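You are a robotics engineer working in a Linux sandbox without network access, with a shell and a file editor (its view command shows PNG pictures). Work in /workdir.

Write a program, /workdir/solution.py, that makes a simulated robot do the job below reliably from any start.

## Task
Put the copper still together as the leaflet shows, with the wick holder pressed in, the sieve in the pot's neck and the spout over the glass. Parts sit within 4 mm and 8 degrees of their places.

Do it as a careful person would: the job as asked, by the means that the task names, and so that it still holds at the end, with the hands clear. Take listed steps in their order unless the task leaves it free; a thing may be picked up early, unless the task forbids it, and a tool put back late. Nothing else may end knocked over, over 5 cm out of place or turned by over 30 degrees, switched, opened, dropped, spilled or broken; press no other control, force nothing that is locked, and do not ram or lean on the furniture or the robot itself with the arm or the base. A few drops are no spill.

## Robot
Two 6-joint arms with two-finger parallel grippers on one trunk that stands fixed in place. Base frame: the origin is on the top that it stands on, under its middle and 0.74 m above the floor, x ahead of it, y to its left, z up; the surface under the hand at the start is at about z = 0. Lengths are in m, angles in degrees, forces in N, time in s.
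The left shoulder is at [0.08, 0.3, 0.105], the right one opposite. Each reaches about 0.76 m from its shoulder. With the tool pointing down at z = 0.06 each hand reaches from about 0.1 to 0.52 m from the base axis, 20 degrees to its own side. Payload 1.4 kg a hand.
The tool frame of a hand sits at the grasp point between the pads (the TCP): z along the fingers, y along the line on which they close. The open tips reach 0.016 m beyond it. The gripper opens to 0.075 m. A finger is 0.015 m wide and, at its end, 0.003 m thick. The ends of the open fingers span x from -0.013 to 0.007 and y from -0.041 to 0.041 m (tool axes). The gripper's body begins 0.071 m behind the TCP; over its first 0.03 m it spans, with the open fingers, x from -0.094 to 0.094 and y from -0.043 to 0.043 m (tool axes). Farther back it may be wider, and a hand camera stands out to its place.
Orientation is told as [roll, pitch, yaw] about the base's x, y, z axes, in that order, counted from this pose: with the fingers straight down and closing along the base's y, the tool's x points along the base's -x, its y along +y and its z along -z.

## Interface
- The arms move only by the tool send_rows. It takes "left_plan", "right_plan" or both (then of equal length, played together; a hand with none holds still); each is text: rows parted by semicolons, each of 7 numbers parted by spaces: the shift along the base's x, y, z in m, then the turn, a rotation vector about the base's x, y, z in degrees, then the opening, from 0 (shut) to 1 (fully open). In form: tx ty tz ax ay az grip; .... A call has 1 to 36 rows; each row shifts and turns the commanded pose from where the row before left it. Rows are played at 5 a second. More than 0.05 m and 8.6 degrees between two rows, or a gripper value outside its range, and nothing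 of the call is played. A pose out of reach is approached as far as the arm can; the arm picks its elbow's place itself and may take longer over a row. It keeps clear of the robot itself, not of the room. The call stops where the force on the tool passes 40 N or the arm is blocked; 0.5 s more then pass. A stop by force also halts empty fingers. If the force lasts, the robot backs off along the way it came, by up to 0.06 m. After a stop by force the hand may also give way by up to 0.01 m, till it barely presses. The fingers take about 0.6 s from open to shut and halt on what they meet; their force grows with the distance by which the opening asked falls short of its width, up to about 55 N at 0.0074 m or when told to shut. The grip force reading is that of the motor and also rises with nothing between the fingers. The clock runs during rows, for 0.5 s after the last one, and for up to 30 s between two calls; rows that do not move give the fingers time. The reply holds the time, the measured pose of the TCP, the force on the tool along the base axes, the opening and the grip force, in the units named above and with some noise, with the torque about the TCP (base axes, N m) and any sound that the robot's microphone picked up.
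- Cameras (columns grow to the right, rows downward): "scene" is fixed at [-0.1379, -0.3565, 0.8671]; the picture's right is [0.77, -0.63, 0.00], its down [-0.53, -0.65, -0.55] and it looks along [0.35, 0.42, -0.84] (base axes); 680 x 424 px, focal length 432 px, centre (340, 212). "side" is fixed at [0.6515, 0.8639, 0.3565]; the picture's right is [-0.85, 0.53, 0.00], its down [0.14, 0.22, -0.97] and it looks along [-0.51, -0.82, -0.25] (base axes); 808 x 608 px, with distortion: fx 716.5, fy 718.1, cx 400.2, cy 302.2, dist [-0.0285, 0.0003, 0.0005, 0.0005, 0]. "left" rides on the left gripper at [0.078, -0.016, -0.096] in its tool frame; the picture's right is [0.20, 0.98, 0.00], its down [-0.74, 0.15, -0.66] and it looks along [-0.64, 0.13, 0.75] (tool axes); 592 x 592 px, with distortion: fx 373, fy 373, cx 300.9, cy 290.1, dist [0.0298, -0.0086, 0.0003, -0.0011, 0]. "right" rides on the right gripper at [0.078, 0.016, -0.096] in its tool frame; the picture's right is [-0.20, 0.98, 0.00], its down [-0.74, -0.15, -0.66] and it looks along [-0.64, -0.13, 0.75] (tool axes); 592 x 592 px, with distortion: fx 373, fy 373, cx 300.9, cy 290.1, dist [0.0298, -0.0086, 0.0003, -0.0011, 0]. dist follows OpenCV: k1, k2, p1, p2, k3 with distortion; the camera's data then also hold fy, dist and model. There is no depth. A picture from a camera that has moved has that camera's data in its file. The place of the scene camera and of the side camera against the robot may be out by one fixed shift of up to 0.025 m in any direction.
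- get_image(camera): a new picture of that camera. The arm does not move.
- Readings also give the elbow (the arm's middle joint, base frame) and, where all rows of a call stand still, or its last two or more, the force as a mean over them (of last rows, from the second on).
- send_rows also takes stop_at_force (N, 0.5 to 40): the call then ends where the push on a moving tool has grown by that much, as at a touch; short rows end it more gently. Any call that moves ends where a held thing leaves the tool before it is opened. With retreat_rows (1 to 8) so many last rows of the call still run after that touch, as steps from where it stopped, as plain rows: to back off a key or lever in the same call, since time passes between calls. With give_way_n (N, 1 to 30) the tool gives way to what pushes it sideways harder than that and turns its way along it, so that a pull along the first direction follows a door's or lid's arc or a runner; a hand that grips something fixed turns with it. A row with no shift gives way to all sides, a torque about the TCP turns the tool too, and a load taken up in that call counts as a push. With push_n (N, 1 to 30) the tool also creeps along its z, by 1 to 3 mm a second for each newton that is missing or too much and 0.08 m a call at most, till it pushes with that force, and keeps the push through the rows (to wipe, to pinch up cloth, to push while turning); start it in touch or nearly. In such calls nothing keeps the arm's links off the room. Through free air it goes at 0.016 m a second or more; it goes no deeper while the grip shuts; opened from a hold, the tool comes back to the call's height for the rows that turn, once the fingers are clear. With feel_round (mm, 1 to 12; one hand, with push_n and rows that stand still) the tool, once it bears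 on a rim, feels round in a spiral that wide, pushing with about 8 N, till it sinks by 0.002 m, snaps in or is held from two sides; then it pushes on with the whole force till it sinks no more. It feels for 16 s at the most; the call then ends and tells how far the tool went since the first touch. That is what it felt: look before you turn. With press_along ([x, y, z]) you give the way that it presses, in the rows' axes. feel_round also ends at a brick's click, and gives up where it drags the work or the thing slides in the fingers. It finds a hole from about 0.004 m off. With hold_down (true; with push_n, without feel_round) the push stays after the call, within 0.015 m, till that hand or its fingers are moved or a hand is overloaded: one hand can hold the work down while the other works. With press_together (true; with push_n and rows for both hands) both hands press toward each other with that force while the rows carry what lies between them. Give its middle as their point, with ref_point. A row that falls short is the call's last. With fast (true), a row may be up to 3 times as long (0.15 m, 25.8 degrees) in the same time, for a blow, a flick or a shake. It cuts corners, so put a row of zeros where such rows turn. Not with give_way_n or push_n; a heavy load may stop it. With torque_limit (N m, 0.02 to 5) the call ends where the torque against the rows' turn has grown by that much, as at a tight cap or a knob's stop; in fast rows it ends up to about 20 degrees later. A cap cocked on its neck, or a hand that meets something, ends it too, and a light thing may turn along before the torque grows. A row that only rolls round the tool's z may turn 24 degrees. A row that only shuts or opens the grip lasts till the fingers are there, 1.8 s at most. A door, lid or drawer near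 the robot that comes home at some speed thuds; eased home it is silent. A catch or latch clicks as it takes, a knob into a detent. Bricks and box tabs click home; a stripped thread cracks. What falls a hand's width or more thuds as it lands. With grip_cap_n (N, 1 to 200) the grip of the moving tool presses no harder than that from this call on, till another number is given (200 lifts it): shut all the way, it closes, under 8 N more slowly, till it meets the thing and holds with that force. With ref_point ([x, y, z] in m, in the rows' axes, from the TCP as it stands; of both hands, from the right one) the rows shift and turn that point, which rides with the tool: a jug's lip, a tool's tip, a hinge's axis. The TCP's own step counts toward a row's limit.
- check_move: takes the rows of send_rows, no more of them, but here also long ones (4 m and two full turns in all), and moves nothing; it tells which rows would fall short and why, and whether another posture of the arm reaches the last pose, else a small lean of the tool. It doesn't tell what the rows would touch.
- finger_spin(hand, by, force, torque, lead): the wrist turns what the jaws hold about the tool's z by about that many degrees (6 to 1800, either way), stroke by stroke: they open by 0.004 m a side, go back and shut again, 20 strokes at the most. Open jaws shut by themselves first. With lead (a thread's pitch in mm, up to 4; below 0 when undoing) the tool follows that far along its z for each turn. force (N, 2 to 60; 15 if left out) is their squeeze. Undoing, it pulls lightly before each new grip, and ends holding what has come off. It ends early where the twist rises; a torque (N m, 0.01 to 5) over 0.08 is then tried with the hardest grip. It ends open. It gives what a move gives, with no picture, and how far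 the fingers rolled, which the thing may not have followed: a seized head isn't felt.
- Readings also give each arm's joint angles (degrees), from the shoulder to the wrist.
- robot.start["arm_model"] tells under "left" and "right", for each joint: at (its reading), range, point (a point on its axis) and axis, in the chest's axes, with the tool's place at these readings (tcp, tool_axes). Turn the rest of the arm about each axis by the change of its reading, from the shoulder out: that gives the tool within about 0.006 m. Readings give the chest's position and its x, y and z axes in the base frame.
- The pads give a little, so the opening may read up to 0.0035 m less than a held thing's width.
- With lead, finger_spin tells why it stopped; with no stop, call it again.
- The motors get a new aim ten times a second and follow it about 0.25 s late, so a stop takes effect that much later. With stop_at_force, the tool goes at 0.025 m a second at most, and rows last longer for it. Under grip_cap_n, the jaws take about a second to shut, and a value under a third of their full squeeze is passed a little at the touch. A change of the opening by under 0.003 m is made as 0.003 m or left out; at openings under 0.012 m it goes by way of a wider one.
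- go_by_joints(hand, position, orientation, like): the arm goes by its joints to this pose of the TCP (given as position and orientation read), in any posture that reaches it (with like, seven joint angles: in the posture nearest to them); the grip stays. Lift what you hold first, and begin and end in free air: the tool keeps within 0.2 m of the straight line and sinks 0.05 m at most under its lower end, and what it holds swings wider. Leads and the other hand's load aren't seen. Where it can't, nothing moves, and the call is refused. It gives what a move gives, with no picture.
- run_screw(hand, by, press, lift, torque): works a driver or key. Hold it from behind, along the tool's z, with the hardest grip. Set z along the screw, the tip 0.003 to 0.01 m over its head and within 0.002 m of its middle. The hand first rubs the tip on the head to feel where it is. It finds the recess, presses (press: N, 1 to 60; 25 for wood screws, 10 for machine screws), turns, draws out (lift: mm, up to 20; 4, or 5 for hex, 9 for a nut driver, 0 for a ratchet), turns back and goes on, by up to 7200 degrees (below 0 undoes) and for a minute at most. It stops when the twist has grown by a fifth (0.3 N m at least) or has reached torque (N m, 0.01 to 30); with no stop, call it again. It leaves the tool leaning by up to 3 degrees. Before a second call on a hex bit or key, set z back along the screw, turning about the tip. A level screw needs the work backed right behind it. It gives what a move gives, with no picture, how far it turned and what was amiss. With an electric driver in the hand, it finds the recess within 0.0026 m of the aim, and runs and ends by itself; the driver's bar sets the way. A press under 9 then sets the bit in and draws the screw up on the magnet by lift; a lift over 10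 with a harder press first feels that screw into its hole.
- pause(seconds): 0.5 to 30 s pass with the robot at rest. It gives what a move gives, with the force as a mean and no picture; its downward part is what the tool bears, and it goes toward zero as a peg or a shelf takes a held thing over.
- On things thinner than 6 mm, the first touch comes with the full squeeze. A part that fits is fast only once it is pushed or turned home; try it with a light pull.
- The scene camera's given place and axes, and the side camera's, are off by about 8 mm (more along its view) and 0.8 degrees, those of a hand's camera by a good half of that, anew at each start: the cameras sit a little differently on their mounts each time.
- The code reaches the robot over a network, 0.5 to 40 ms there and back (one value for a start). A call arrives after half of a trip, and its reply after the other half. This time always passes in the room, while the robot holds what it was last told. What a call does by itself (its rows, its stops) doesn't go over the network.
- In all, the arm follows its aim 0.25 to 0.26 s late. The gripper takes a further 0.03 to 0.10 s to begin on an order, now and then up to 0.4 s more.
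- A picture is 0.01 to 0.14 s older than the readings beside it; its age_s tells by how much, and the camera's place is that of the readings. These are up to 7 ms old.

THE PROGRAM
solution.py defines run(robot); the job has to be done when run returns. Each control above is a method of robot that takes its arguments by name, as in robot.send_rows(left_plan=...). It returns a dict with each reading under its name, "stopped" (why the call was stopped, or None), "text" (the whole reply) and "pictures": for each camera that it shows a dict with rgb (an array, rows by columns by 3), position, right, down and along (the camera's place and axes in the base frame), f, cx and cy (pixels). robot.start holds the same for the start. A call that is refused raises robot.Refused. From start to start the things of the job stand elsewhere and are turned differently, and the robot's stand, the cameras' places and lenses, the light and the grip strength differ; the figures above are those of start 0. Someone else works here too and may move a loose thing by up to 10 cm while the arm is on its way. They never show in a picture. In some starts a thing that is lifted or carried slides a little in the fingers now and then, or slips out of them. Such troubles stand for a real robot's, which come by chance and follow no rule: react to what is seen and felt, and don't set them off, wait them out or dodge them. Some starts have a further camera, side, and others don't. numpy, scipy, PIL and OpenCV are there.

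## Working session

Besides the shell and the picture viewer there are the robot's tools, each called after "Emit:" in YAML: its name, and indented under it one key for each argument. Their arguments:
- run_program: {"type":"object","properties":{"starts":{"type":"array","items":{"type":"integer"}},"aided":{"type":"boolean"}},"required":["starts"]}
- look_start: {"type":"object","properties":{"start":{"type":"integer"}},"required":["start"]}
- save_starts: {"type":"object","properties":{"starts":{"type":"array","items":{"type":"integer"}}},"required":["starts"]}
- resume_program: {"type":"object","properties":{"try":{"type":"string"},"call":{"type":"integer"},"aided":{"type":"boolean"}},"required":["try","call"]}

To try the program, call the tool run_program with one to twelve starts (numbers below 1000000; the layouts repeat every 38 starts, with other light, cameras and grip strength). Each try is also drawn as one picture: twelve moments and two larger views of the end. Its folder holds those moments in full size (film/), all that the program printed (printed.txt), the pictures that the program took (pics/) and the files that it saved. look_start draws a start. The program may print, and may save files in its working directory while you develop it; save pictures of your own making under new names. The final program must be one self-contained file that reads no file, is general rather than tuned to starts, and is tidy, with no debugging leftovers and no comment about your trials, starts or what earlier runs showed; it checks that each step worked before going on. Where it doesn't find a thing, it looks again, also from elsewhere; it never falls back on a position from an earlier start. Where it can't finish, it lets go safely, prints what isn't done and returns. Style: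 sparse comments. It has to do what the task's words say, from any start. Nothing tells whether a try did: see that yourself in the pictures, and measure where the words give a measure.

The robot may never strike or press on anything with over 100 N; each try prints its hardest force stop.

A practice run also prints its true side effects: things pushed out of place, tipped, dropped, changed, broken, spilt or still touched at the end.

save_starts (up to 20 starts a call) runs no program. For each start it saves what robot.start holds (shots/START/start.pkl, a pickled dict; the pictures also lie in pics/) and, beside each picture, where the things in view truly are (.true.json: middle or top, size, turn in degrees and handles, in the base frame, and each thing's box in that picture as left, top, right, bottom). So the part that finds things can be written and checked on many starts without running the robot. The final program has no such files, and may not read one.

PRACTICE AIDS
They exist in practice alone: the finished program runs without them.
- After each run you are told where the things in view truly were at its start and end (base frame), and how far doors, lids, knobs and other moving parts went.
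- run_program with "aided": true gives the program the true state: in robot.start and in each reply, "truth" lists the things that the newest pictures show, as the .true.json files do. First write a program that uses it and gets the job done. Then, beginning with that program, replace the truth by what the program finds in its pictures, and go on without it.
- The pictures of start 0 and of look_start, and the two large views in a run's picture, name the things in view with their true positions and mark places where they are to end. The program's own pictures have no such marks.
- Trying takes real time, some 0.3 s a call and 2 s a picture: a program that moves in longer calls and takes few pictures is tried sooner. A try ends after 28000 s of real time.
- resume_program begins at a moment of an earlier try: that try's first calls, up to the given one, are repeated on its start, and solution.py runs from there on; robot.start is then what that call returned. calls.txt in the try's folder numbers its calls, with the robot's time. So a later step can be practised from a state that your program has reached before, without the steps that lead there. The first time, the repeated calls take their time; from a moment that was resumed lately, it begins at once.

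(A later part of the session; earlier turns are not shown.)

```bash
cd /workdir; cat src/d_world.py src/e_motion.py src/f_net.py
```

```text
from c_models import *


# ---------------------------------------------------------------- the robot's body

def balls_of(*rows):
    return np.array([ball for row in rows for ball in row], float) * MM


LINK_BALLS = [
    balls_of([(0, 0, z, 36) for z in (70, 115, 160, 205)], [(0, 0, 264, 48)]),
    balls_of([(-35, 0, 15, 42), (-60, 0, 55, 36), (-60, 0, 245, 42)], [(-60, 0, z, 32) for z in (95, 130, 165, 200)]),
    balls_of([(0, 0, 40, 38), (-48, 0, 74, 44), (0, 0, 74, 38)]),
    balls_of([(-44, 0, -115, 33), (-44, 0, -148, 33)],
             [(x, y, -83, 19) for x in (-84, -58, -32, -6) for y in (-30, 0, 30)])]
CAMERA_BALLS = balls_of([(0, -8, -130, 12), (25, -11, -125, 10), (50, -14, -119, 10), (86, -18, -107, 14)],
                        [(*apply(mount('left'), MM * np.array([x, y, z - 13.5])) / MM, 7)
                         for x in (-7.5, 7.5) for y in (-7.5, 7.5) for z in (-7.5, 7.5)])
FINGER_BALLS = balls_of(*([(x, r, z, r) for x in xs] for z, r, xs in (
    (14, 2.3, (-3, 4)), (7, 2.5, (-9, -2, 5)), (0, 3, (-13, -4, 5)), (-8, 3.7, (-18, -7, 4)), (-17, 5, (-23, -10, 3)),
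    (-29, 7.5, (-30, -14, 2)), (-44, 10.5, (-37, -18, 0)), (-63, 12, (-84, -67, -50, -33, -16, 0)))))
FOOT_BALLS = balls_of([(0, 0, -75, 45), (0, 0, -35, 45), (0, 0, 0, 62)])
MAST_BALLS = balls_of([(0, 0, 25, 60), (0, 0, 70, 50), (-60, 0, 780, 130)],
                      [(-170 * t, 0, 100 + 500 * t, 28) for t in np.linspace(0, 1, 14)])
PLATE = Shape(box((-36, 36), (-100, 100), (0, 8)))
ARM_UNITS = np.repeat([DEG, DEG, MM, DEG, MM, DEG, MM, DEG], 3)
ARM_BIAS = ARM_UNITS * [0, 0.5, 0, 0.4, 0, 0, 0, 1, -2, 0, 0, 0, 1, 0, -3.5, 0, -0.9, 0, 0, 0, 0, 0, 0, 0]
ARM_DOUBT = ARM_UNITS * np.r_[0.5, 0.6, 0.6, 2.3, 1.7, 2.3, 3, 3, 5, 0.4, 0.5, 0.5, 10, 3, 3, 0.3, 0.4, 0.2, [0.6] * 3, [0.12] * 3]


class Arm:
    """An arm: its motor angles, and the errors of its joints, camera, foot and present posture."""

    def __init__(self, hand):
        self.hand, self.error = hand, ARM_BIAS
        self.q, self.gap, self.load = np.zeros(6), FULL, None

    def base(self, error):
        return shift(foot(self.hand)) @ small(error[..., 12:18])

    def frames(self, q=None, error=None):
        error = self.error if error is None else error
        *rest, tool = (self.base(error) @ T for T in links((self.q if q is None else q) + error[..., :6]))
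        return *rest, tool @ small(error[..., 18:])

    def tool(self, q=None, error=None):
        return self.frames(q, error)[-1]

    def lens(self, error=None):
        return mount(self.hand) @ small((self.error if error is None else error)[..., 6:12])

    def solve(self, T):
        return joints(inv(self.base(self.error)) @ T @ inv(small(self.error[18:]))) - self.error[:6]

    def hand_balls(self, gap):
        finger = FINGER_BALLS + [0, gap / 2, 0, 0]
        return np.r_[LINK_BALLS[3], CAMERA_BALLS * [1, SIDE[self.hand], 1, 1], finger, finger * [1, -1, 1, 1]]

    def balls(self, q, gap, extra=np.zeros((0, 4))):
        sets = [*LINK_BALLS[:3], np.r_[self.hand_balls(gap), extra]]
        points = np.concatenate([apply(T, b[:, :3]) for T, b in zip(self.frames(q), sets)], -2)
        return points, np.concatenate(sets)[:, 3]

    def height(self, q):
        points, radii = self.balls(q, self.gap)
        return (points[..., 2] - radii)[..., len(LINK_BALLS[0]):].min(-1)


# ---------------------------------------------------------------- the scene

def block(xs, ys, zs):
    return Shape(box(*(np.array(span) / MM for span in (xs, ys, zs))))


LEAFLET_ROOM = Shape(Hull([(x, y, z) for x in (-214, 214) for y, z in ((-102, 0), (48, 268), (100, 268), (100, 0))], ''))
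ROUND_TABLE = [block((-1.5, -0.66), (-1, 1), (0, 0.35)), block((0.85, 1.5), (-1, 1), (0, 0.35)),
               block((-1.5, 1.5), (0.39, 1), (0, 1))]
BEYOND_SHOULDERS = [block((-1, 1), (0.53, 1.5), (0, 0.3)), block((-1, 1), (-1.5, -0.53), (0, 0.3))]
AHEAD = Shape(Hull([(x, y, z) for y in (-900, 900) for x, z in ((390, 0), (540, 270), (900, 270), (900, 0))], ''),
              box((590, 900), (-900, 900), (0, 1000)))


def separation(a, ra, b, rb):
    """The least gap between two sets of balls, for each row of the first."""
    square = dot(a, a)[..., None] + dot(b, b)[..., None, :] - 2 * a @ b.swapaxes(-1, -2)
    return (np.sqrt(np.maximum(square, 0)) - ra[:, None] - rb).min((-1, -2))


class World:
    """Where everything is thought to be. A held thing's pose is kept in the frame of the tool."""

    def __init__(self):
        self.arms = {hand: Arm(hand) for hand in SIDE}
        self.poses, self.proof, self.last_seen, self.clues = {}, {}, {}, {}
        sizes = {**dict.fromkeys(SIDE, 24), **dict.fromkeys(SHAPES, 6)}
        ends = np.cumsum(list(sizes.values()))
        self.slots = {key: np.arange(end - size, end) for (key, size), end in zip(sizes.items(), ends)}
        self.cov = np.diag(np.r_[ARM_DOUBT, ARM_DOUBT, np.ones(6 * len(SHAPES))] ** 2)

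    def holder(self, name):
        return next((arm for arm in self.arms.values() if arm.load == name), None)

    def other(self, arm):
        return next(a for a in self.arms.values() if a is not arm)

    def where(self, name):
        arm = self.holder(name)
        return arm.tool() @ self.poses[name] if arm else self.poses[name]

    def centre(self, name):
        return apply(self.where(name), SHAPES[name].centre)

    def put(self, name, T, doubt, proof=0):
        slot = self.slots[name]
        self.poses[name], self.proof[name] = T, proof
        self.cov[slot], self.cov[:, slot] = 0, 0
        self.cov[slot, slot] = np.square(doubt)

    def forget(self, name):
        self.last_seen[name] = self.centre(name)
        del self.poses[name], self.proof[name]
        for arm in self.arms.values():
            arm.load = None if arm.load == name else arm.load

    def assume(self, name, T, doubt):
        """Takes it as a measurement that the thing stands at T."""
        slot = self.slots[name]
        gain = self.cov[:, slot] @ np.linalg.inv(self.cov[np.ix_(slot, slot)] + np.diag(np.square(doubt)))
        self.restore(self.state(), gain @ offset(self.poses[name], T))
        self.cov = self.cov - gain @ self.cov[slot]

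    def cruise(self):
        """The height above which no loose or unknown thing can be in the way."""
        return 0.11 if {*FIXTURES, 'pipe'} <= set(self.poses) else 0.165

    def on_table(self, points, margin=0.0):
        if 'board' not in self.poses:
            return (abs(points[..., :2] - [0.33, 0]) < [0.3 + margin, 0.55 + margin]).all(-1)
        return (abs(apply(inv(self.poses['board']), points)[..., :2] - [0.055, 0]) < [0.56 + margin, 0.3 + margin]).all(-1)

    def loosen(self, key, doubt):
        slot = self.slots[key][-len(doubt):]
        self.cov[slot, slot] += np.square(doubt)

    def state(self):
        return {hand: arm.error for hand, arm in self.arms.items()}, dict(self.poses)

    def restore(self, state, step=None):
        """Goes back to an earlier state, changed by a step."""
        step = np.zeros(len(self.cov)) if step is None else step
        for hand, error in state[0].items():
            self.arms[hand].error = error + step[self.slots[hand]]
        self.poses = {name: nudge(T, step[self.slots[name]]) if step[self.slots[name]].any() else T
                      for name, T in state[1].items()}

    def move(self, arm, q, gap):
        """Takes new readings. What was known of the error of the old posture fades."""
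        kept, slot = np.exp(-travel(q, arm.q) / 0.15), self.slots[arm.hand][18:]
        arm.q, arm.gap, arm.error = q, gap, arm.error * np.repeat([1, kept], [18, 6])
        self.cov[slot] *= kept
        self.cov[:, slot] *= kept
        self.loosen(arm.hand, ARM_DOUBT[18:] * np.sqrt(1 - kept ** 2))

    def obstacles(self, without):
        found = [(LEAFLET_ROOM if name == 'leaflet' else SHAPES[name], self.where(name))
                 for name in self.poses if name not in without]
        found += [(PLATE, shift(foot(hand) * [1, 1, 0])) for hand in SIDE]
        if 'board' in self.poses:
            found += [(shape, self.poses['board']) for shape in ROUND_TABLE]
        else:
            found += [(shape, np.eye(4)) for shape in BEYOND_SHOULDERS]
        return found if 'leaflet' in self.poses else found + [(AHEAD, np.eye(4))]

    def gaps(self, points, radii, without=(), table=True):
        """The distance of each ball from the table and the things on it."""
        flat, r = points.reshape(-1, 3), np.broadcast_to(radii, points.shape[:-1]).ravel()
        gap = np.minimum(flat[:, 2] - r + (0 if table else 1), FAR)
        for shape, T in self.obstacles(without):
            centre, half = apply(T, shape.centre), abs(T[:3, :3]) @ (shape.high - shape.low) / 2
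            near = np.flatnonzero(abs(flat[:, 2] - centre[2]) < half[2] + r + gap)
            for k in (1, 0):
                near = near[abs(flat[near, k] - centre[k]) < half[k] + r[near] + gap[near]]
            if len(near):
                gap[near] = np.minimum(gap[near], shape.distance(apply(inv(T), flat[near])) - r[near])
        return gap.reshape(points.shape[:-1])

    def clearance(self, arm, q, gap, without=(), load=None, alone=False, tips=1.0):
        """How far the arm keeps from everything in each posture. A load is a name and its pose in the tool."""
        extra = np.zeros((0, 4))
        if load:
            extra = SHAPES[load[0]].balls
            extra, without = np.c_[apply(load[1], extra[:, :3]), extra[:, 3]], (*without, load[0])
        points, radii = arm.balls(q, gap, extra)
        upper, hand = len(LINK_BALLS[0]), sum(map(len, LINK_BALLS[:3]))
        best = (self.gaps(points[:, upper:], radii[upper:], without) * np.where(radii[upper:] < 6 * MM, tips, 1)).min(1)
        other = self.other(arm)
        fixed = [MAST_BALLS, FOOT_BALLS + [*foot(other.hand), 0]]
        if not alone:
            fixed.append(np.column_stack(other.balls(other.q, other.gap))[:hand + len(LINK_BALLS[3]) + 4])
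            fixed.append([[*other.tool()[:3, 3], 0.05]])
        fixed, own = np.concatenate(fixed), FOOT_BALLS + [*foot(arm.hand), 0]
        some = np.flatnonzero((radii > 0.01) | (np.arange(len(radii)) % 5 == 0))
        far = some[some >= hand]
        body = np.minimum(separation(points[:, some], radii[some], fixed[:, :3], fixed[:, 3]),
                          separation(points[:, far], radii[far], own[:, :3], own[:, 3]))
        body = np.minimum(body, separation(points[:, far], radii[far], points[:, :upper], radii[:upper]))
        return np.minimum(best, body - 0.01)

    def cast(self, eye, rays, without=()):
        """Distance and class of what each ray meets first."""
        best, kind = np.full(len(rays), np.inf), np.zeros(len(rays), int)
        bodies = [(SHAPES[name], self.where(name)) for name in self.poses if name not in without]
        for arm in self.arms.values():
            bodies += [(PALM, arm.tool()), *((FINGER, T) for T in fingers(arm.tool(), arm.gap))]
        for shape, T in bodies:
            c = apply(T, shape.centre) - eye
            mid = rays @ c
            near = np.flatnonzero((c @ c - mid * mid < shape.radius ** 2) & (mid > -shape.radius))
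            if len(near):
                t, face = shape.cast(T, eye, rays[near])
                nearer = t < best[near]
                best[near[nearer]], kind[near[nearer]] = t[nearer], face[nearer]
        return best, kind

    def behind_robot(self, arm, eye, rays, reach):
        """Which rays meet the mast, a foot or the other arm within their reach."""
        other = self.other(arm)
        balls = np.r_[np.column_stack(other.balls(other.q, other.gap))[:sum(map(len, LINK_BALLS)) + 4], MAST_BALLS,
                      np.column_stack(arm.balls(arm.q, arm.gap))[:len(LINK_BALLS[0])],
                      np.concatenate([FOOT_BALLS + [*foot(hand), 0] for hand in SIDE])]
        c = balls[:, :3] - eye
        mid = rays @ c.T
        return ((mid > 0) & (mid < reach[:, None]) & (dot(c, c) - mid * mid < (balls[:, 3] + 4 * MM) ** 2)).any(1)


def fingers(tool, gap):
    return [tool @ shift([0, s * gap / 2, 0]) @ np.diag([1.0, s, 1, 1]) for s in (1, -1)]


# ---------------------------------------------------------------- paths

LEVER = np.array([0.45, 0.45, 0.35, 0.25, 0.2, 0.12])


def travel(a, b):
    return norm((a - b) * LEVER)


def route(world, arm, goal, gap, rng):
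    """Postures that lead to the goal with as wide a berth as can be had, or None."""
    load = (arm.load, world.poses[arm.load]) if arm.load else None
    ends = np.array([arm.q, goal])
    at_ends, room_at_ends, low_at_ends = world.clearance(arm, ends, gap, load=load), room(ends), arm.height(ends)
    leaning = tilt(arm.tool(ends) @ load[1]).max() + 35 * DEG if load else None

    def free(q, berth):
        away = travel(q[:, None], ends)
        ok = room(q) > min(room_at_ends.min() - 0.01, 0.03)
        ok &= arm.height(q) > np.minimum((low_at_ends - 5 * MM + 0.3 * away).min(1), cruise)
        ok &= world.clearance(arm, q, gap, load=load) > np.minimum((at_ends - 2 * MM + 0.15 * away).min(1), berth)
        return ok & (tilt(arm.tool(q) @ load[1]) < leaning) if load else ok

    def passable(a, b, berth):
        return free(np.linspace(a, b, int(travel(a, b) / 0.01) + 2), berth).all()

    for berth, count in ((0.035, 60), (0.025, 150), (0.015, 250), (0.008, 300)):
        cruise = 0 if len(world.poses) == len(SHAPES) and (load or berth < 0.02) else world.cruise()
        if passable(*ends, berth):
            return [goal]
        near = ends[0] + np.clip(rng.uniform(-0.4, 1.4, (4 * count, 1)), 0, 1) * (ends[1] - ends[0])
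        wander = near + rng.normal(0, 1, near.shape) * rng.uniform(0.05, 0.6, (len(near), 1)) - [0, 0.15, 0.1, 0, 0, 0]
        moved = rng.normal(0, 0.05, (len(near), 3)) + rng.uniform(0, 0.12, (len(near), 1)) * UP
        raised = arm.solve(shift(moved) @ arm.tool(near))
        nodes = np.clip(np.where(rng.random((len(near), 1)) < 0.5, wander, raised), LIMITS[0] + 0.06, LIMITS[1] - 0.06)
        nodes = np.r_[ends, nodes[free(nodes, berth + 5 * MM)][:count]]
        length = travel(nodes[:, None], nodes)
        cost, checked = length + 0.4 * length ** 2 + 0.08, set()
        for _ in range(2 * count):
            before = dijkstra(cost, indices=1, return_predecessors=True)[1]
            if before[0] < 0:
                break
            path = [0]
            while path[-1] != 1:
                path.append(before[path[-1]])
            for i, j in zip(path, path[1:]):
                if (i, j) not in checked and not passable(nodes[i], nodes[j], berth):
                    cost[i, j] = cost[j, i] = 0
                    break
                checked.add((i, j))
            else:
                return list(nodes[path[1:]])
    return None


# ---------------------------------------------------------------- places to look from

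def choose_view(world, arm, points, weights, spans, rng, berth=0.03):
    """The posture from which the camera sees most of the weighted points at about their distances, and its worth."""
    count = 6000
    picks = rng.choice(len(points), count, p=weights / weights.sum())
    bearing = np.arctan2(*(points[picks] - foot(arm.hand))[:, 1::-1].T)
    turn, pitch, roll = (rng.normal(0, 1, (3, count)).T * [0.7, 0.45, 0.9] + [0, 0.4, 0]).T
    camera = spin(2, bearing + turn) @ spin(1, -pitch) @ pose(DOWN) @ spin(2, roll) @ arm.lens()
    sight = unit(np.c_[rng.uniform(-0.25, 0.25, count), rng.uniform(-0.45, -0.25, count), np.ones(count)])
    sight = (camera[:, :3, :3] @ sight[..., None])[..., 0]
    camera[:, :3, 3] = points[picks] - sight * (spans[picks] * rng.uniform(0.7, 1.4, count))[:, None]
    q = arm.solve(camera @ inv(arm.lens()))
    q = q[(room(q) > 0.06) & (sight[:, 2] < -0.2)][:1200]
    q = q[arm.height(q) > world.cruise() + 5 * MM][:400]
    if not len(q):
        return 0, None
    cameras = arm.tool(q) @ arm.lens()
    shown = quality(cameras, points, spans)
    price = 1 + 0.7 * travel(q, arm.q)
    order = np.argsort(-(shown @ weights) / price)[:200]
    load = (arm.load, world.poses[arm.load]) if arm.load else None
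    order = order[world.clearance(arm, q[order], arm.gap, load=load) > berth][:12]
    best, now = (0, None), arm.q
    for k in order:
        some = np.flatnonzero(shown[k])
        arm.q = q[k]
        open_view = unhidden(world, arm, cameras[k, :3, 3], points[some])
        arm.q = now
        best = max(best, ((shown[k] * weights)[some] @ open_view / price[k], q[k]), key=lambda pair: pair[0])
    return best


def quality(cameras, points, spans):
    """How well each camera shows each point, from 0 to 1, if nothing stands between."""
    v = apply(inv(cameras), points)
    reach, drop = norm(v), cameras[..., 2, 3:] - points[:, 2]
    x, y = np.moveaxis(v[..., :2] / np.maximum(v[..., 2:], MM), -1, 0)
    inside = np.clip(np.minimum(0.76 - abs(x), np.minimum(y + 0.74, -0.02 - y)) / 0.15, 0, 1)
    return inside * np.clip(2 - reach / spans, 0, 1) * np.clip(0.25 + drop / reach, 0, 1)


def unhidden(world, arm, eye, points):
    rays, reach = unit(points - eye), norm(points - eye)
    return (world.cast(eye, rays)[0] > reach - 3 * MM) & ~world.behind_robot(arm, eye, rays, reach)
from d_world import *


# ---------------------------------------------------------------- moving

REST = DEG * np.array([0, 10, 70, 60, 0, 0])
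BAND, STILL = DEG * np.array([0.25, 0.55, 0.5, 0.5, 0.45, 0.4]), 0.08 * DEG


class Friction:
    """How far each joint's aim has to lead it: a sag, and a dead band in the sense of its travel."""

    def __init__(self):
        self.terms = np.c_[0 * BAND, BAND]
        self.cov = np.tile(np.diag([0.3 * DEG, 0.12 * DEG]) ** 2, (6, 1, 1))

    def lead(self, sense):
        return self.terms[:, 0] + self.terms[:, 1] * sense

    def reload(self, sag=None):
        """A load was taken up, or put down again."""
        self.cov[1:5, 0, 0] += (0.5 * DEG) ** 2
        if sag is not None:
            self.terms[:, 0] = sag

    def learn(self, lead, step, distance):
        self.cov += np.diag([0.5 * DEG, 0.06 * DEG]) ** 2 * (distance + 0.006)
        h = np.c_[np.ones(6), np.sign(step)]
        spread = (self.cov @ h[..., None])[..., 0]
        gain = spread / (dot(spread, h) + (0.25 * DEG) ** 2)[:, None] * (abs(step) > STILL)[:, None]
        self.terms += gain * (lead - self.lead(np.sign(step)))[:, None]
        self.cov -= gain[:, :, None] * spread[:, None]


def ramp(start, end, pace):
    """Postures from start to end, one for each row, that speed up and slow down."""
    fine = links(np.linspace(start, end, 11))[-1]
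    step = offset(fine[:-1], fine[1:])
    effort = 10 * max(norm(step[:, :3]).max() / 0.042, norm(step[:, 3:]).max() / (7.5 * DEG)) / pace
    rising = np.arange(int(np.ceil(effort + 1.34))) + 0.5
    speed = np.minimum(np.minimum(rising, rising[::-1]), 1.5)
    return start + np.cumsum(speed)[:, None] / speed.sum() * (end - start)


class Driver:
    """Sends rows to the robot and keeps the world's arms up to date."""

    def __init__(self, robot, world):
        self.robot, self.world, self.rng = robot, world, np.random.default_rng(0)
        self.aim = {hand: read_pose(robot.start, hand) for hand in SIDE}
        self.opening = dict.fromkeys(SIDE, 1.0)
        self.friction = {hand: Friction() for hand in SIDE}
        self.read(robot.start)

    def read(self, reply):
        self.reply = reply
        for hand, arm in self.world.arms.items():
            self.world.move(arm, joints(shift(-foot(hand)) @ read_pose(reply, hand)), reply[hand + '_finger_gap'])

    def aimed(self, arm):
        return joints(shift(-foot(arm.hand)) @ self.aim[arm.hand])

    def play(self, arm, postures, gap=None, **options):
        """Plays one row for each posture. Returns why the arm stopped, or None."""
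        hand = arm.hand
        if gap is not None:
            self.opening[hand] = float(np.clip(gap / FULL, 0, 1))
        aims = np.r_[[self.aim[hand]], shift(foot(hand)) @ links(np.array(postures))[-1]]
        steps = offset(aims[:-1], aims[1:]) / [1, 1, 1, DEG, DEG, DEG]
        pieces = 1 + np.maximum(norm(steps[:, :3]) / 0.049, norm(steps[:, 3:]) / 8.5).astype(int)
        steps = np.repeat(steps / pieces[:, None], pieces, 0)
        for first in range(0, len(steps), 36):
            rows = [' '.join(f'{v:.6f}' for v in (*step, self.opening[hand])) for step in steps[first:first + 36]]
            reply = self.robot.send_rows(**{hand + '_plan': ';'.join(rows)}, **options)
            self.read(reply)
            stopped = reply['stopped'] or ('out of reach' if 'out of reach' in reply['text'] else None)
            if stopped:
                self.aim[hand] = read_pose(reply, hand)
                return stopped
        self.aim[hand] = aims[-1]
        return None

    def glide(self, arm, postures, pace=1.0, gap=None, free=True):
        """Takes the joints through the postures, allowing for their friction, and learns about it if nothing is touched."""
        friction, origin = self.friction[arm.hand], arm.q
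        rows, start, lead = [], origin, self.aimed(arm) - origin
        for end in postures:
            step = end - start
            lead = np.where(abs(step) > STILL, friction.lead(np.sign(step)), lead)
            rows += list(np.clip(ramp(start, end, pace) + lead, *LIMITS))
            start = end
        stopped = self.play(arm, rows, gap)
        if stopped:
            raise Trouble(f'the {arm.hand} arm was stopped: {stopped}')
        if free:
            friction.learn(rows[-1] - arm.q, step, travel(arm.q, origin))

    def go(self, arm, goal, gap=None):
        path = route(self.world, arm, goal, max(arm.gap, gap or 0), self.rng)
        if path is None:
            raise Trouble(f'no free way for the {arm.hand} arm')
        self.glide(arm, path, 0.6 if arm.load else 0.9, gap)

    def reach(self, arm, T, pace=0.3, gap=None, free=True):
        """Moves the tool in a straight line."""
        step = offset(arm.tool(), T)
        postures = arm.solve(nudge(arm.tool(), np.linspace(0, 1, int(norm(step[:3]) / 0.05) + 2)[1:, None] * step))
        if room(postures).min() < -DEG:
            raise Trouble(f"the place is out of the {arm.hand} arm's reach")
        self.glide(arm, postures, pace, gap, free)

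    def settle(self, arm, T, points, tolerance):
        """Brings these points of the tool close to where T has them."""
        for k in range(7):
            self.reach(arm, T, 0.12)
            if norm((apply(arm.tool(), points) - apply(T, points)) * [1, 1, 0.6]).max() < tolerance * (1 + k / 8):
                return

    def grip(self, arm, gap, **options):
        stopped = self.play(arm, [self.aimed(arm)] * 3, gap, **options)
        if stopped:
            raise Trouble(f'the {arm.hand} hand was stopped: {stopped}')
from e_motion import *


# ---------------------------------------------------------------- telling the parts in a picture

def fold(x):
    h, w, c = x.shape
    return x.reshape(h // 2, 2, w // 2, 2, c).swapaxes(1, 2).reshape(h // 2, w // 2, 4 * c)


def unfold(x):
    h, w, c = x.shape
    return x.reshape(h, w, 2, 2, c // 4).swapaxes(1, 2).reshape(2 * h, 2 * w, c // 4)


def double(x):
    return x.repeat(2, 0).repeat(2, 1)


def relu(x):
    return np.maximum(x, 0)


def convolve(x, weights):
    """A 1 x 1 or 3 x 3 convolution; the last row of the weights is the bias."""
    h, w, c = x.shape
    if len(weights) == c + 1:
        return (x.reshape(-1, c) @ weights[:-1] + weights[-1]).reshape(h, w, -1)
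    flat, size = np.pad(x, ((1, 2), (1, 1), (0, 0))).reshape(-1, c), h * (w + 2)
    flat = np.concatenate([flat[k:len(flat) - 2 + k] for k in range(3)], 1)
    y = sum(flat[k * (w + 2):][:size] @ weights[3 * c * k:3 * c * (k + 1)] for k in range(3))
    return y.reshape(h, w + 2, -1)[:, :w] + weights[-1]


def segment(rgb, layers):
    """A small U-Net: the chance of each label, at half the picture's size."""
    layers = iter(layers)

    def conv(x):
        return convolve(x, next(layers))

    h, w = rgb.shape[:2]
    x = np.pad(rgb, ((0, -h % 32), (0, -w % 32), (0, 0)), 'edge').astype(np.float32) / 64 - 2
    skips = [relu(conv(fold(x)))]
    for blocks in (1, 2, 1, 1):
        x = relu(conv(fold(skips[-1])))
        for _ in range(blocks):
            x = x + relu(conv(x))
        skips.append(x)
    for skip in skips[3:0:-1]:
        x = relu(double(conv(x)) + skip)
        x = x + relu(conv(x))
    x = conv(relu(unfold(conv(x)) + conv(skips[0])))[:h // 2, :w // 2]
    x = np.exp(x - x.max(-1, keepdims=True))
    return x / x.sum(-1, keepdims=True)


@cache
def layers():
    import os, pickle
    return pickle.load(open(os.environ.get('NET', '/workdir/data/w.pkl'), 'rb'))
```

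```bash
cd /workdir; cat src/g_sight.py
```

```text
from f_net import *


# ---------------------------------------------------------------- fitting the models to a picture

ROWS = 448
NUMBER = {name: k for k, name in enumerate(SHAPES)}
OWNED = (OWNER[:, None] == np.arange(len(SHAPES))).astype(np.float32)
TURNS = {'board': 36, 'trivet': 24, 'pail': 18, 'coil': 6, 'pipe': 24}
STAND = [LABELS.index('board rim'), LABELS.index('board stand')]
STANDING = np.array([0.02, 0.02, 0.1 * MM, 0.002, 0.002, 0.2])
LYING = np.array([0.02, 0.02, 2 * MM, 0.2, 0.2, 0.2])
Outline = namedtuple('Outline', 'body points along channels')
Match = namedtuple('Match', 'score worst area')


def sample(im, p, *channel):
    """Bilinear values of a picture at the points p (column, row)."""
    x, y = np.clip(p[..., 0], 0, im.shape[1] - 1.001), np.clip(p[..., 1], 0, im.shape[0] - 1.001)
    i, j = y.astype(int), x.astype(int)
    u, v = x - j, y - i
    return ((im[(i, j, *channel)] * (1 - u) + im[(i, j + 1, *channel)] * u) * (1 - v)
            + (im[(i + 1, j, *channel)] * (1 - u) + im[(i + 1, j + 1, *channel)] * u) * v)


def edgels(rgb):
    """Sub-pixel edge points: place, normal and contrast."""
    im = cv2.GaussianBlur(np.sqrt(rgb.astype(np.float32) / 255), (0, 0), 0.9)
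    im = im @ np.array([[0.4, 1.3, 0.6], [0.5, -1.3, 0.6], [0.2, 0, -1.2]], np.float32)
    gx, gy = cv2.Scharr(im, -1, 1, 0, scale=1 / 32), cv2.Scharr(im, -1, 0, 1, scale=1 / 32)
    xx, yy, xy = ((a * b) @ np.ones(3, np.float32) for a, b in ((gx, gx), (gy, gy), (gx, gy)))
    size = np.sqrt((xx + yy + np.hypot(xx - yy, 2 * xy)) / 2)
    size[:4], size[-4:], size[:, :4], size[:, -4:] = 0, 0, 0, 0
    floor = max(0.005, 2.2 * float(np.median(size[::3, ::3])))
    y, x = np.nonzero(size > floor)
    angle = np.arctan2(2 * xy[y, x], xx[y, x] - yy[y, x]) / 2
    n, p, mid = np.c_[np.cos(angle), np.sin(angle)], np.c_[x, y].astype(np.float32), size[y, x]
    step = n / abs(n).max(1, keepdims=True)
    a, b = sample(size, p - step), sample(size, p + step)
    ok = (mid > a) & (mid >= b) & (np.minimum(a, b) > 0)
    a, b, mid = np.log(a[ok]), np.log(b[ok]), np.log(mid[ok])
    return p[ok] + step[ok] * (0.5 * (a - b) / (a + b - 2 * mid - 1e-9))[:, None], n[ok], np.exp(mid) / floor


def doubled(n):
    return np.c_[n[:, 0] ** 2 - n[:, 1] ** 2, 2 * n[:, 0] * n[:, 1]]


def twists(frames):
    """Motions (shift at the origin, turn) per unit of each error, from frames at no error and at 1e-6 of each."""
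    step = offset(frames[:1], frames[1:]) / 1e-6
    return np.c_[step[:, :3] + np.cross(frames[0, :3, 3], step[:, 3:]), step[:, 3:]].T


def rests(name):
    """The tilts at which a part can lie on a level top, upright first."""
    balls = SHAPES[name].balls
    if name in FIXTURES or name == 'pipe':
        return [0.0]
    side = np.concatenate([s.rz + [np.hypot(*s.at[:2]), s.at[2]] for s in SHAPES[name].solids if isinstance(s, Lathe)])
    if name == 'coil':
        side = np.c_[np.hypot(balls[:, 0], balls[:, 1]) + balls[:, 3], balls[:, 2]]
    side = np.r_[side, side * [-1, 1]]
    hull, found = ConvexHull(side), [0.0]
    for (a, b), (nx, nz, _) in zip(side[hull.simplices], hull.equations):
        angle = np.arctan2(abs(nx), -nz)
        if norm(a - b) > 6 * MM and min(abs(angle - np.array(found))) > 12 * DEG:
            found.append(angle)
    return found


def bulk(name):
    """The middle and the radius of what the thing is recognised by."""
    return (np.array([0.13, 0, 0.055]), 0.05) if name == 'board' else (SHAPES[name].centre, SHAPES[name].radius)


def lowest(name, T):
    balls = SHAPES[name].balls
    return (apply(T, balls[:, :3])[..., 2] - balls[:, 3]).min(-1)


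class Sight:
    """A picture from a hand camera, and the means to bring the world into line with it."""

    def __init__(self, world, arm, shot):
        self.world, self.arm, self.rng = world, arm, np.random.default_rng(0)
        self.focal, self.middle = shot['f'], np.array([shot['cx'], shot['cy']])
        K = np.array([[shot['f'], 0, shot['cx']], [0, shot.get('fy', shot['f']), shot['cy']], [0, 0, 1]])
        ideal = np.array([[shot['f'], 0, shot['cx']], [0, shot['f'], shot['cy']], [0, 0, 1]])
        self.size = np.array([shot['rgb'].shape[1], ROWS])
        maps = cv2.initUndistortRectifyMap(K, np.array(shot.get('dist', [0.0] * 5)), None, ideal, self.size, cv2.CV_32F)
        self.rgb = cv2.remap(shot['rgb'], *maps, cv2.INTER_LINEAR, borderMode=cv2.BORDER_REPLICATE)
        chance = segment(self.rgb, layers())
        self.labels = chance.argmax(-1)
        self.chance = np.dstack([chance, chance @ OWNED, 0 * chance[..., 0]])
        self.edges = edgels(self.rgb)
        self.aim()

    def aim(self):
        self.tool = self.arm.tool()
        self.camera = self.tool @ self.arm.lens()
        self.eye = self.camera[:3, 3]

    def rays(self, pixels):
        return unit(np.c_[(pixels - self.middle) / self.focal, np.ones(len(pixels))]) @ self.camera[:3, :3].T

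    def project(self, points):
        v = (points - self.eye) @ self.camera[:3, :3]
        return v[:, :2] / np.maximum(v[:, 2:], 0.01) * self.focal + self.middle

    def inside(self, pixels):
        return ((pixels > 4) & (pixels < self.size - 5)).all(1)

    def frame(self, body):
        return self.world.where(body) if body in SHAPES else fingers(self.tool, self.arm.gap)[body]

    def outlines(self, bodies):
        """The visible edge points of things (by name) and fingers (0, 1), and the net's channels on either side."""
        parts = []
        for k, body in enumerate(bodies):
            T = self.frame(body)
            eye = apply(inv(T), self.eye)
            for solid in SHAPES.get(body, FINGER).solids[:None if body in SHAPES else 2]:
                spacing = max(norm(solid.centre - eye) - 0.7 * solid.radius, 0.08) * 3 / self.focal
                points, along, out = solid.edges(eye, spacing)
                parts.append(np.c_[apply(T, points), along @ T[:3, :3].T, out @ T[:3, :3].T, np.full(len(points), k)])
        if not parts:
            return []
        parts = np.concatenate(parts)
        parts = parts[self.inside(self.project(parts[:, :3])) & (parts[:, 2] > -MM)]
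        to = parts[:, :3] + 0.06 * MM * parts[:, 6:9] - self.eye
        parts = parts[(self.world.cast(self.eye, unit(to))[0] > norm(to) - 0.2 * MM)
                      & ~self.world.behind_robot(self.arm, self.eye, unit(to), norm(to))]
        pixels, normals = self.place(parts[:, :3], parts[:, 3:6])
        sides = self.world.cast(self.eye, self.rays(np.r_[pixels - 1.2 * normals, pixels + 1.2 * normals]))[1].reshape(2, -1).T
        found = []
        for k, body in enumerate(bodies):
            mine, back = parts[:, 9] == k, inv(self.frame(body))
            if body in SHAPES:
                own, whole = OWNER[sides[mine]] == NUMBER[body], len(LABELS) + NUMBER[body]
            else:
                own, whole = sides[mine] == 1, 1
            channels = np.where(own.all(1, keepdims=True), sides[mine], np.where(own, whole, -1))
            if mine.sum() > 5:
                found.append(Outline(body, apply(back, parts[mine, :3]), parts[mine, 3:6] @ back[:3, :3].T, channels))
        return found

    def place(self, points, along):
        pixels = self.project(points)
        return pixels, unit(self.project(points + 1e-5 * along) - pixels)[:, ::-1] * [-1, 1]

    def to_labels(self, pixels, normals, channels, reach):
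        """How far along each normal the net's labels change as the model's do, and how clearly."""
        steps = np.arange(-8, 9) * reach / 6
        p = (pixels[:, None] + steps[:, None] * normals[:, None] - 0.5) / 2
        f = sample(self.chance, p, channels[:, :1]) - sample(self.chance, p, channels[:, 1:])
        fall, at = np.maximum(f[:, :-1] - f[:, 1:], 0), (steps[1:] + steps[:-1]) / 2
        smooth = fall[:, :-2] + 1.5 * fall[:, 1:-1] + fall[:, 2:]
        peak = 1 + (smooth * np.exp(-(at[1:-1] / reach) ** 2)).argmax(1)
        fall *= abs(np.arange(16) - peak[:, None]) <= max(1, 16 / reach)
        height = fall.sum(1)
        return fall @ at / (height + 1e-9), np.minimum(height, 1) ** 2

    def to_edges(self, pixels, normals, sigma):
        """The same for the edges in the picture, each of which goes to its nearest model point."""
        p, n, contrast = self.edges
        scale = 2 * (sigma + 1)
        far, to = cKDTree(np.c_[pixels, scale * doubled(normals)]).query(
            np.c_[p, scale * doubled(n)], distance_upper_bound=2.5 * sigma + 2)
        ok = np.isfinite(far)
        to = to[ok]
        miss = dot(p[ok] - pixels[to], normals[to])
        weight = np.minimum(contrast[ok] / 4, 1) * np.exp(-0.5 * (miss / sigma) ** 2 - (1 - dot(n[ok], normals[to]) ** 2) / 0.05)
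        total = np.bincount(to, weight, len(pixels))
        return np.bincount(to, weight * miss, len(pixels)) / (total + 1e-9), np.minimum(total / 3, 1)

    def motions(self, bodies):
        """For each body, how it moves against the camera with each number of the world's state."""
        world, found, tools = self.world, {}, {}
        for arm in {self.arm, *filter(None, map(world.holder, bodies))}:
            errors = arm.error + 1e-6 * np.eye(25, 24, -1)
            frames, tools[arm] = arm.tool(error=errors), np.zeros((6, len(world.cov)))
            tools[arm][:, world.slots[arm.hand]] = twists(frames)
            if arm is self.arm:
                camera = np.zeros((6, len(world.cov)))
                camera[:, world.slots[arm.hand]] = twists(frames @ arm.lens(errors))
        for body in bodies:
            arm = world.holder(body) if body in SHAPES else self.arm
            found[body] = (tools[arm] if arm else 0) - camera
            if body in SHAPES:
                frames = nudge(world.poses[body], 1e-6 * np.eye(7, 6, -1))
                found[body][:, world.slots[body]] = twists(arm.tool() @ frames if arm else frames)
        return found

    def rates(self, points, normals):
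        """How far each point's image moves along its normal with each component of a motion."""
        v = (points - self.eye) @ self.camera[:3, :3]
        g = self.focal / v[:, 2:] * np.c_[normals, -dot(normals, v[:, :2]) / v[:, 2]] @ self.camera[:3, :3].T
        return np.c_[g, np.cross(points, g)]

    def doubt(self, name):
        """The standard deviation of the thing's place in the picture, in pixels."""
        rows = self.rates(np.tile(self.world.centre(name), (2, 1)), np.eye(2)) @ self.motions([name])[name]
        return np.sqrt(np.trace(rows @ self.world.cov @ rows.T))

    def fit(self, bodies, rounds, cov, before=None):
        """Moves the world's state to suit the picture. A round is a reach for the labels and a sigma for the edges."""
        world = self.world
        before, x = before or (world.state(), np.zeros(len(cov)))
        motions, H = self.motions(bodies), 0 * cov
        for reach, sigma in rounds:
            outlines = self.outlines(bodies)
            for _ in range(3 if outlines else 0):
                frames = [self.frame(o.body) for o in outlines]
                points = np.concatenate([apply(T, o.points) for T, o in zip(frames, outlines)])
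                pixels, normals = self.place(points, np.concatenate([o.along @ T[:3, :3].T for T, o in zip(frames, outlines)]))
                channels = np.concatenate([o.channels for o in outlines])
                weight, pull = np.zeros((2, len(points)))
                some = channels[:, 0] != channels[:, 1]
                miss, clear = self.to_labels(pixels[some], normals[some], channels[some], reach)
                weight[some] = clear / (1 + (miss / (0.6 * reach - 1.3)) ** 2) ** 2 * min(0.1, 0.5 / reach) * LABEL_TRUST
                pull[some] = weight[some] * miss
                if sigma:
                    miss, clear = self.to_edges(pixels, normals, sigma)
                    weight, pull = weight + 0.18 * clear / sigma ** 2, pull + 0.18 * clear / sigma ** 2 * miss
                rates, H, g, first = self.rates(points, normals), 0 * cov, 0 * x, 0
                for o in outlines:
                    rows = slice(first, first := first + len(o.points))
                    share = {0: 0.3, 1: 0.3, 'leaflet': 0.3, 'board': 2}.get(o.body, 1) / (1 + len(o.points) / 300)
                    H += share * motions[o.body].T @ (rates[rows].T * weight[rows] @ rates[rows]) @ motions[o.body]
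                    g += share * motions[o.body].T @ (pull[rows] @ rates[rows])
                x = np.linalg.solve(np.eye(len(x)) + cov @ H, cov @ (g + H @ x))
                world.restore(before, x)
                self.aim()
        return (before, x), H

    # ------------------------------------------------------------ how well a pose suits the picture

    def probes(self, name, low, high):
        """Some of the net's pixels in a window: the chances there, their rays, their shares and the free depth."""
        pad = 0.2 * (high - low).max() + 6
        (left, top), (right, bottom) = np.clip([low - pad, high + pad], 0, self.size - 1).astype(int) // 2
        labels = self.labels[top:bottom + 1, left:right + 1]
        strata = np.where(OWNER[labels] == NUMBER[name], labels, 0)
        cells, shares = [], []
        for stratum in np.unique(strata):
            every = np.argwhere(strata == stratum)
            cells.append(every[self.rng.permutation(len(every))[:120 if stratum else 450]] + [top, left])
            shares.append(np.full(len(cells[-1]), 4 * len(every) / len(cells[-1])))
        cells, shares = np.concatenate(cells), np.concatenate(shares)
        rays, chance = self.rays(2 * cells[:, ::-1] + 0.5), self.chance[cells[:, 0], cells[:, 1]]
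        depth = self.world.cast(self.eye, rays, [name])[0]
        unknown = [len(LABELS) + NUMBER[other] for other in SHAPES if other not in self.world.poses and other != name]
        hidden = np.maximum(chance[:, [1, *unknown]].sum(1), self.world.behind_robot(self.arm, self.eye, rays, np.minimum(depth, 0.6)))
        own = chance[:, len(LABELS) + NUMBER[name]]
        return chance, rays, shares * (1 - 0.9 * hidden * (1 - own)), depth

    def match(self, name, T, probes):
        """The overlap of the thing at T with the net's labels, and the way from its middle to theirs."""
        chance, rays, shares, depth = probes
        t, kind = SHAPES[name].cast(T, self.eye, rays)
        kinds = np.flatnonzero(OWNER == NUMBER[name])
        drawn = (kind[:, None] == kinds) & (t < depth + 2 * MM)[:, None]
        drawn, seen = np.c_[drawn, drawn.any(1)], chance[:, [*kinds, len(LABELS) + NUMBER[name]]]
        both, either = shares @ (drawn * seen), shares @ np.maximum(drawn, seen) + 1e-6
        weights = np.sqrt(either) * np.r_[np.ones(len(kinds)), len(kinds)]
        middles = [unit((shares * mask[:, -1]) @ rays) for mask in (drawn, seen)]
        return Match(weights @ (both / either) / weights.sum(), ((both + 25) / (either + 25)).min(), shares @ drawn[:, -1]), middles

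    def extent(self, name, T):
        balls = SHAPES[name].balls[:, :3]
        pixels = self.project(apply(T, balls))
        return pixels.min(0), pixels.max(0), self.inside(pixels).mean()

    def check(self, name):
        T = self.world.where(name)
        low, high, _ = self.extent(name, T)
        if (high < 0).any() or (low > self.size).any() or (apply(T, SHAPES[name].centre) - self.eye) @ self.camera[:3, 2] < 0.02:
            return Match(0, 1, 0)
        return self.match(name, T, self.probes(name, low, high))[0]

    def level(self, rays, height):
        return self.eye + rays * np.minimum((height - self.eye[2]) / np.minimum(rays[..., 2:], -1e-3), 2)

    def blob(self, name):
        """The pixels of the largest patch that the net takes for the thing, or for the board's stand."""
        mask = (self.chance[..., STAND if name == 'board' else [len(LABELS) + NUMBER[name]]].sum(-1) > 0.5).astype(np.uint8)
        mask[rows, columns] = self.world.on_table(self.level(self.rays(2.0 * np.c_[columns, rows]), bulk(name)[0][2]),
                                                  0.3 if name in FIXTURES else 0.1)
        if mask.sum() < 14:
            return None
        patches = cv2.connectedComponents(cv2.dilate(mask, np.ones((3 + int(mask.sum() ** 0.5 / 2),) * 2, np.uint8)))[1] * mask
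        pixels = 2 * np.argwhere(patches == 1 + np.bincount(patches.ravel())[1:].argmax())[:, ::-1] + 0.5
        return pixels if len(pixels) >= 14 else None

    def guesses(self, name, tilts, pixels, probes):
        """Poses at rest under the patch, best first."""
        sight, found = self.rays(pixels.mean(0)[None])[0], []
        for angle in tilts:
            count = 16 if angle % np.pi > 0.01 else TURNS.get(name, 1)
            yaws = np.arange(count) * 2 * np.pi / count / (3 if name == 'trivet' and count > 16 else 1)
            for yaw in heading(self.world.where('board')) + np.array([-0.15, 0, 0.15]) if name == 'leaflet' else yaws:
                T = spin(2, yaw) @ spin(1, angle)
                T = shift(UP * (self.support(name) - lowest(name, T))) @ T
                centre = apply(T, bulk(name)[0])
                T = shift((self.level(sight, centre[2]) - centre) * [1, 1, 0]) @ T
                for _ in range({'board': 0, 'leaflet': 5}.get(name, 2)):
                    match, (drawn, seen) = self.match(name, T, probes)
                    if match.area > 0:
                        T = shift((self.level(seen, centre[2]) - self.level(drawn, centre[2])) * [1, 1, 0]) @ T
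                found.append((self.match(name, T, probes)[0].score, T))
        return [T for _, T in sorted(found, key=lambda pair: -pair[0])]

    def support(self, name):
        return 10.5 * MM if name == 'pipe' else 0.0

    def polish(self, name, T, probes):
        """Fits the thing alone, from T on."""
        world, before = self.world, self.world.state()
        doubt = np.zeros(len(world.cov))
        doubt[world.slots[name]] = rest_doubt(name, T)
        world.poses[name] = T
        low, high, _ = self.extent(name, T)
        self.fit([name], [(np.clip((high - low).max() / 6, 6, 30), 0), (6, 0)], np.diag(doubt ** 2))
        T = world.poses[name]
        world.restore(before)
        return self.match(name, T, probes)[0], T

    def locate(self, name, tilts=None):
        """The best match and pose for the patch that looks like the thing, or None."""
        pixels = self.blob(name)
        if pixels is None:
            return None
        window = (0 * self.size, self.size) if name in FIXTURES else (pixels.min(0), pixels.max(0))
        probes, found = self.probes(name, *window), []
        for some in [tilts] if tilts else [RESTS[name][:1], RESTS[name][1:]]:
            starts = self.guesses(name, some, pixels, probes)[:3]
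            if name == 'coil' and starts:
                starts = [T @ spin(2, turn) for T in starts[:2] for turn in np.arange(3) * 2 * np.pi / 3]
            found += [self.polish(name, T, probes) for T in starts if norm(T[:3, 3] - self.eye) < 0.8]
            if found and name in UPRIGHT and max(match.score for match, _ in found) > 0.75:
                break
        return max(found, key=lambda pair: pair[0].score, default=None)

    # ------------------------------------------------------------ taking the picture in

    def in_view(self, name):
        T, shape = self.world.where(name), SHAPES[name]
        v = apply(inv(self.camera) @ T, shape.centre)
        return norm(v) - shape.radius < 0.65 and v[2] > 0.8 * abs(v[:2]).max() - 1.5 * shape.radius

    def rough(self, names, before):
        """Brings the middles of the things onto those of their patches."""
        world, (state, x) = self.world, before
        doubts = {name: self.doubt(name) for name in names}
        names = [name for name in names if doubts[name] > 3 and name != 'leaflet']
        for _ in range(2 if names else 0):
            motions, H, g = self.motions(names), 0 * world.cov, 0 * x
            for name in names:
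                T, gate = world.where(name), min(3 * doubts[name], 70)
                low, high, shown = self.extent(name, T)
                if shown < 0.5:
                    continue
                probes = self.probes(name, low - gate, high + gate)
                match, middles = self.match(name, T, probes)
                drawn, seen = self.project(self.eye + np.array(middles))
                area = probes[2] @ probes[0][:, len(LABELS) + NUMBER[name]]
                if match.area > 60 and 0.45 < area / match.area < 2.2 and norm(seen - drawn) < gate + 8:
                    rows = self.rates(np.tile(world.centre(name), (2, 1)), np.eye(2)) @ motions[name]
                    weight = 1 / (2 + np.sqrt(area) * (0.05 + 0.3 * abs(np.log(area / match.area)))) ** 2
                    H, g = H + weight * rows.T @ rows, g + weight * (seen - drawn) @ rows
            x = np.linalg.solve(np.eye(len(x)) + world.cov @ H, world.cov @ (g + H @ x))
            world.restore(state, x)
            self.aim()
        return (state, x), max([doubts[name] for name in names], default=0)

    def better(self, name, old):
        """A pose that suits the picture clearly better than the known one, or None."""
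        world, pixels, (centre, radius) = self.world, self.blob(name), bulk(name)
        if pixels is None or (old.score > 0.2 and len(pixels) < 70) or (name == 'leaflet' and 'board' not in world.poses):
            return None
        spot = self.level(self.rays(pixels.mean(0)[None])[0], centre[2])
        if not 0.25 < np.sqrt(4 * len(pixels)) * norm(spot - self.eye) / self.focal / radius < 2.4:
            return None
        world.clues[name] = spot
        if name in PARTS and not self.inside(np.r_[pixels - 1, pixels + 1]).all() and old.score > 0.2:
            return None
        match, T = self.locate(name) or (Match(0, 0, 0), None)
        if match.score < max(0.6, old.score + 0.06) or not self.framed(name, T):
            return None
        if name in world.poses and old.area < 0.5 * match.area and proof(match) < world.proof[name]:
            if proof(match) < 0.5 or norm(apply(T, SHAPES[name].centre) - world.centre(name)) > 0.14:
                return None
        return T

    def framed(self, name, T):
        """Whether the picture holds enough of the thing to tell its pose."""
        if name == 'leaflet':
            corners = SHAPES[name].solids[0].corners
            return self.inside(self.project(apply(T, corners[corners[:, 2] == 0]))).all()
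        return self.extent(name, T)[2] > 0.7

    def absorb(self, search=SHAPES):
        """Updates the world from the picture, seeking these things anew if need be. Returns how each thing matches."""
        world = self.world
        world.loosen(self.arm.hand, ARM_DOUBT * np.repeat([0.01, 0.25], [18, 6]))
        names = [name for name in world.poses if self.in_view(name)]
        hand, before = [] if self.arm.load else [0, 1], (world.state(), np.zeros(len(world.cov)))
        if world.cov.diagonal()[world.slots[self.arm.hand][6]] > (2 * MM) ** 2:
            before, _ = self.fit(hand, [(40, 0), (20, 0), (8, 0)], world.cov, before)
        before, doubt = self.rough(names, before)
        before, _ = self.fit(names + hand, [(30, 0), (16, 0), (7, 0)][-1 - (doubt > 5) - (doubt > 15):], world.cov, before)
        matches, rounds = {name: self.check(name) for name in names}, [(6, 2), (4, 1.2)]
        for name in search:
            old = matches.get(name, Match(0, 0, 0))
            T = None if world.holder(name) or (old.score > 0.7 and old.worst > 0.35) else self.better(name, old)
            if T is not None:
                world.put(name, T, rest_doubt(name, T))
                before[0][1][name], before[1][world.slots[name]] = T, 0
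                matches[name], rounds = self.check(name), [(14, 0), (7, 0), *rounds[-2:]]
        names = [name for name, match in matches.items() if match.score > 0.45]
        _, H = self.fit(names + hand, rounds, world.cov, before)
        cov = np.linalg.solve(np.eye(len(H)) + world.cov @ H, world.cov)
        world.cov = (cov + cov.T) / 2
        for name in names:
            matches[name] = self.check(name)
            world.proof[name] = max(world.proof[name], proof(matches[name]))
            world.loosen(name, [0.08 * MM, 0.08 * MM, 0, 0, 0, 0.0003])
        return matches


def proof(match):
    return match.score * min(1, np.sqrt(match.area / 600))


def rest_doubt(name, T):
    if name == 'leaflet':
        return np.array([0.03, 0.03, 2 * MM, 0.01, 0.01, 0.2])
    if name == 'pipe':
        return np.array([0.02, 0.02, 0.5 * MM, 0.015, 0.015, 0.2])
    return STANDING if abs(T[2, 2]) > 0.999 else LYING


RESTS = {name: rests(name) for name in SHAPES}
UPRIGHT = set(SHAPES) - {'wick', 'coil', 'thermometer'}
LABEL_TRUST = 1.0
```

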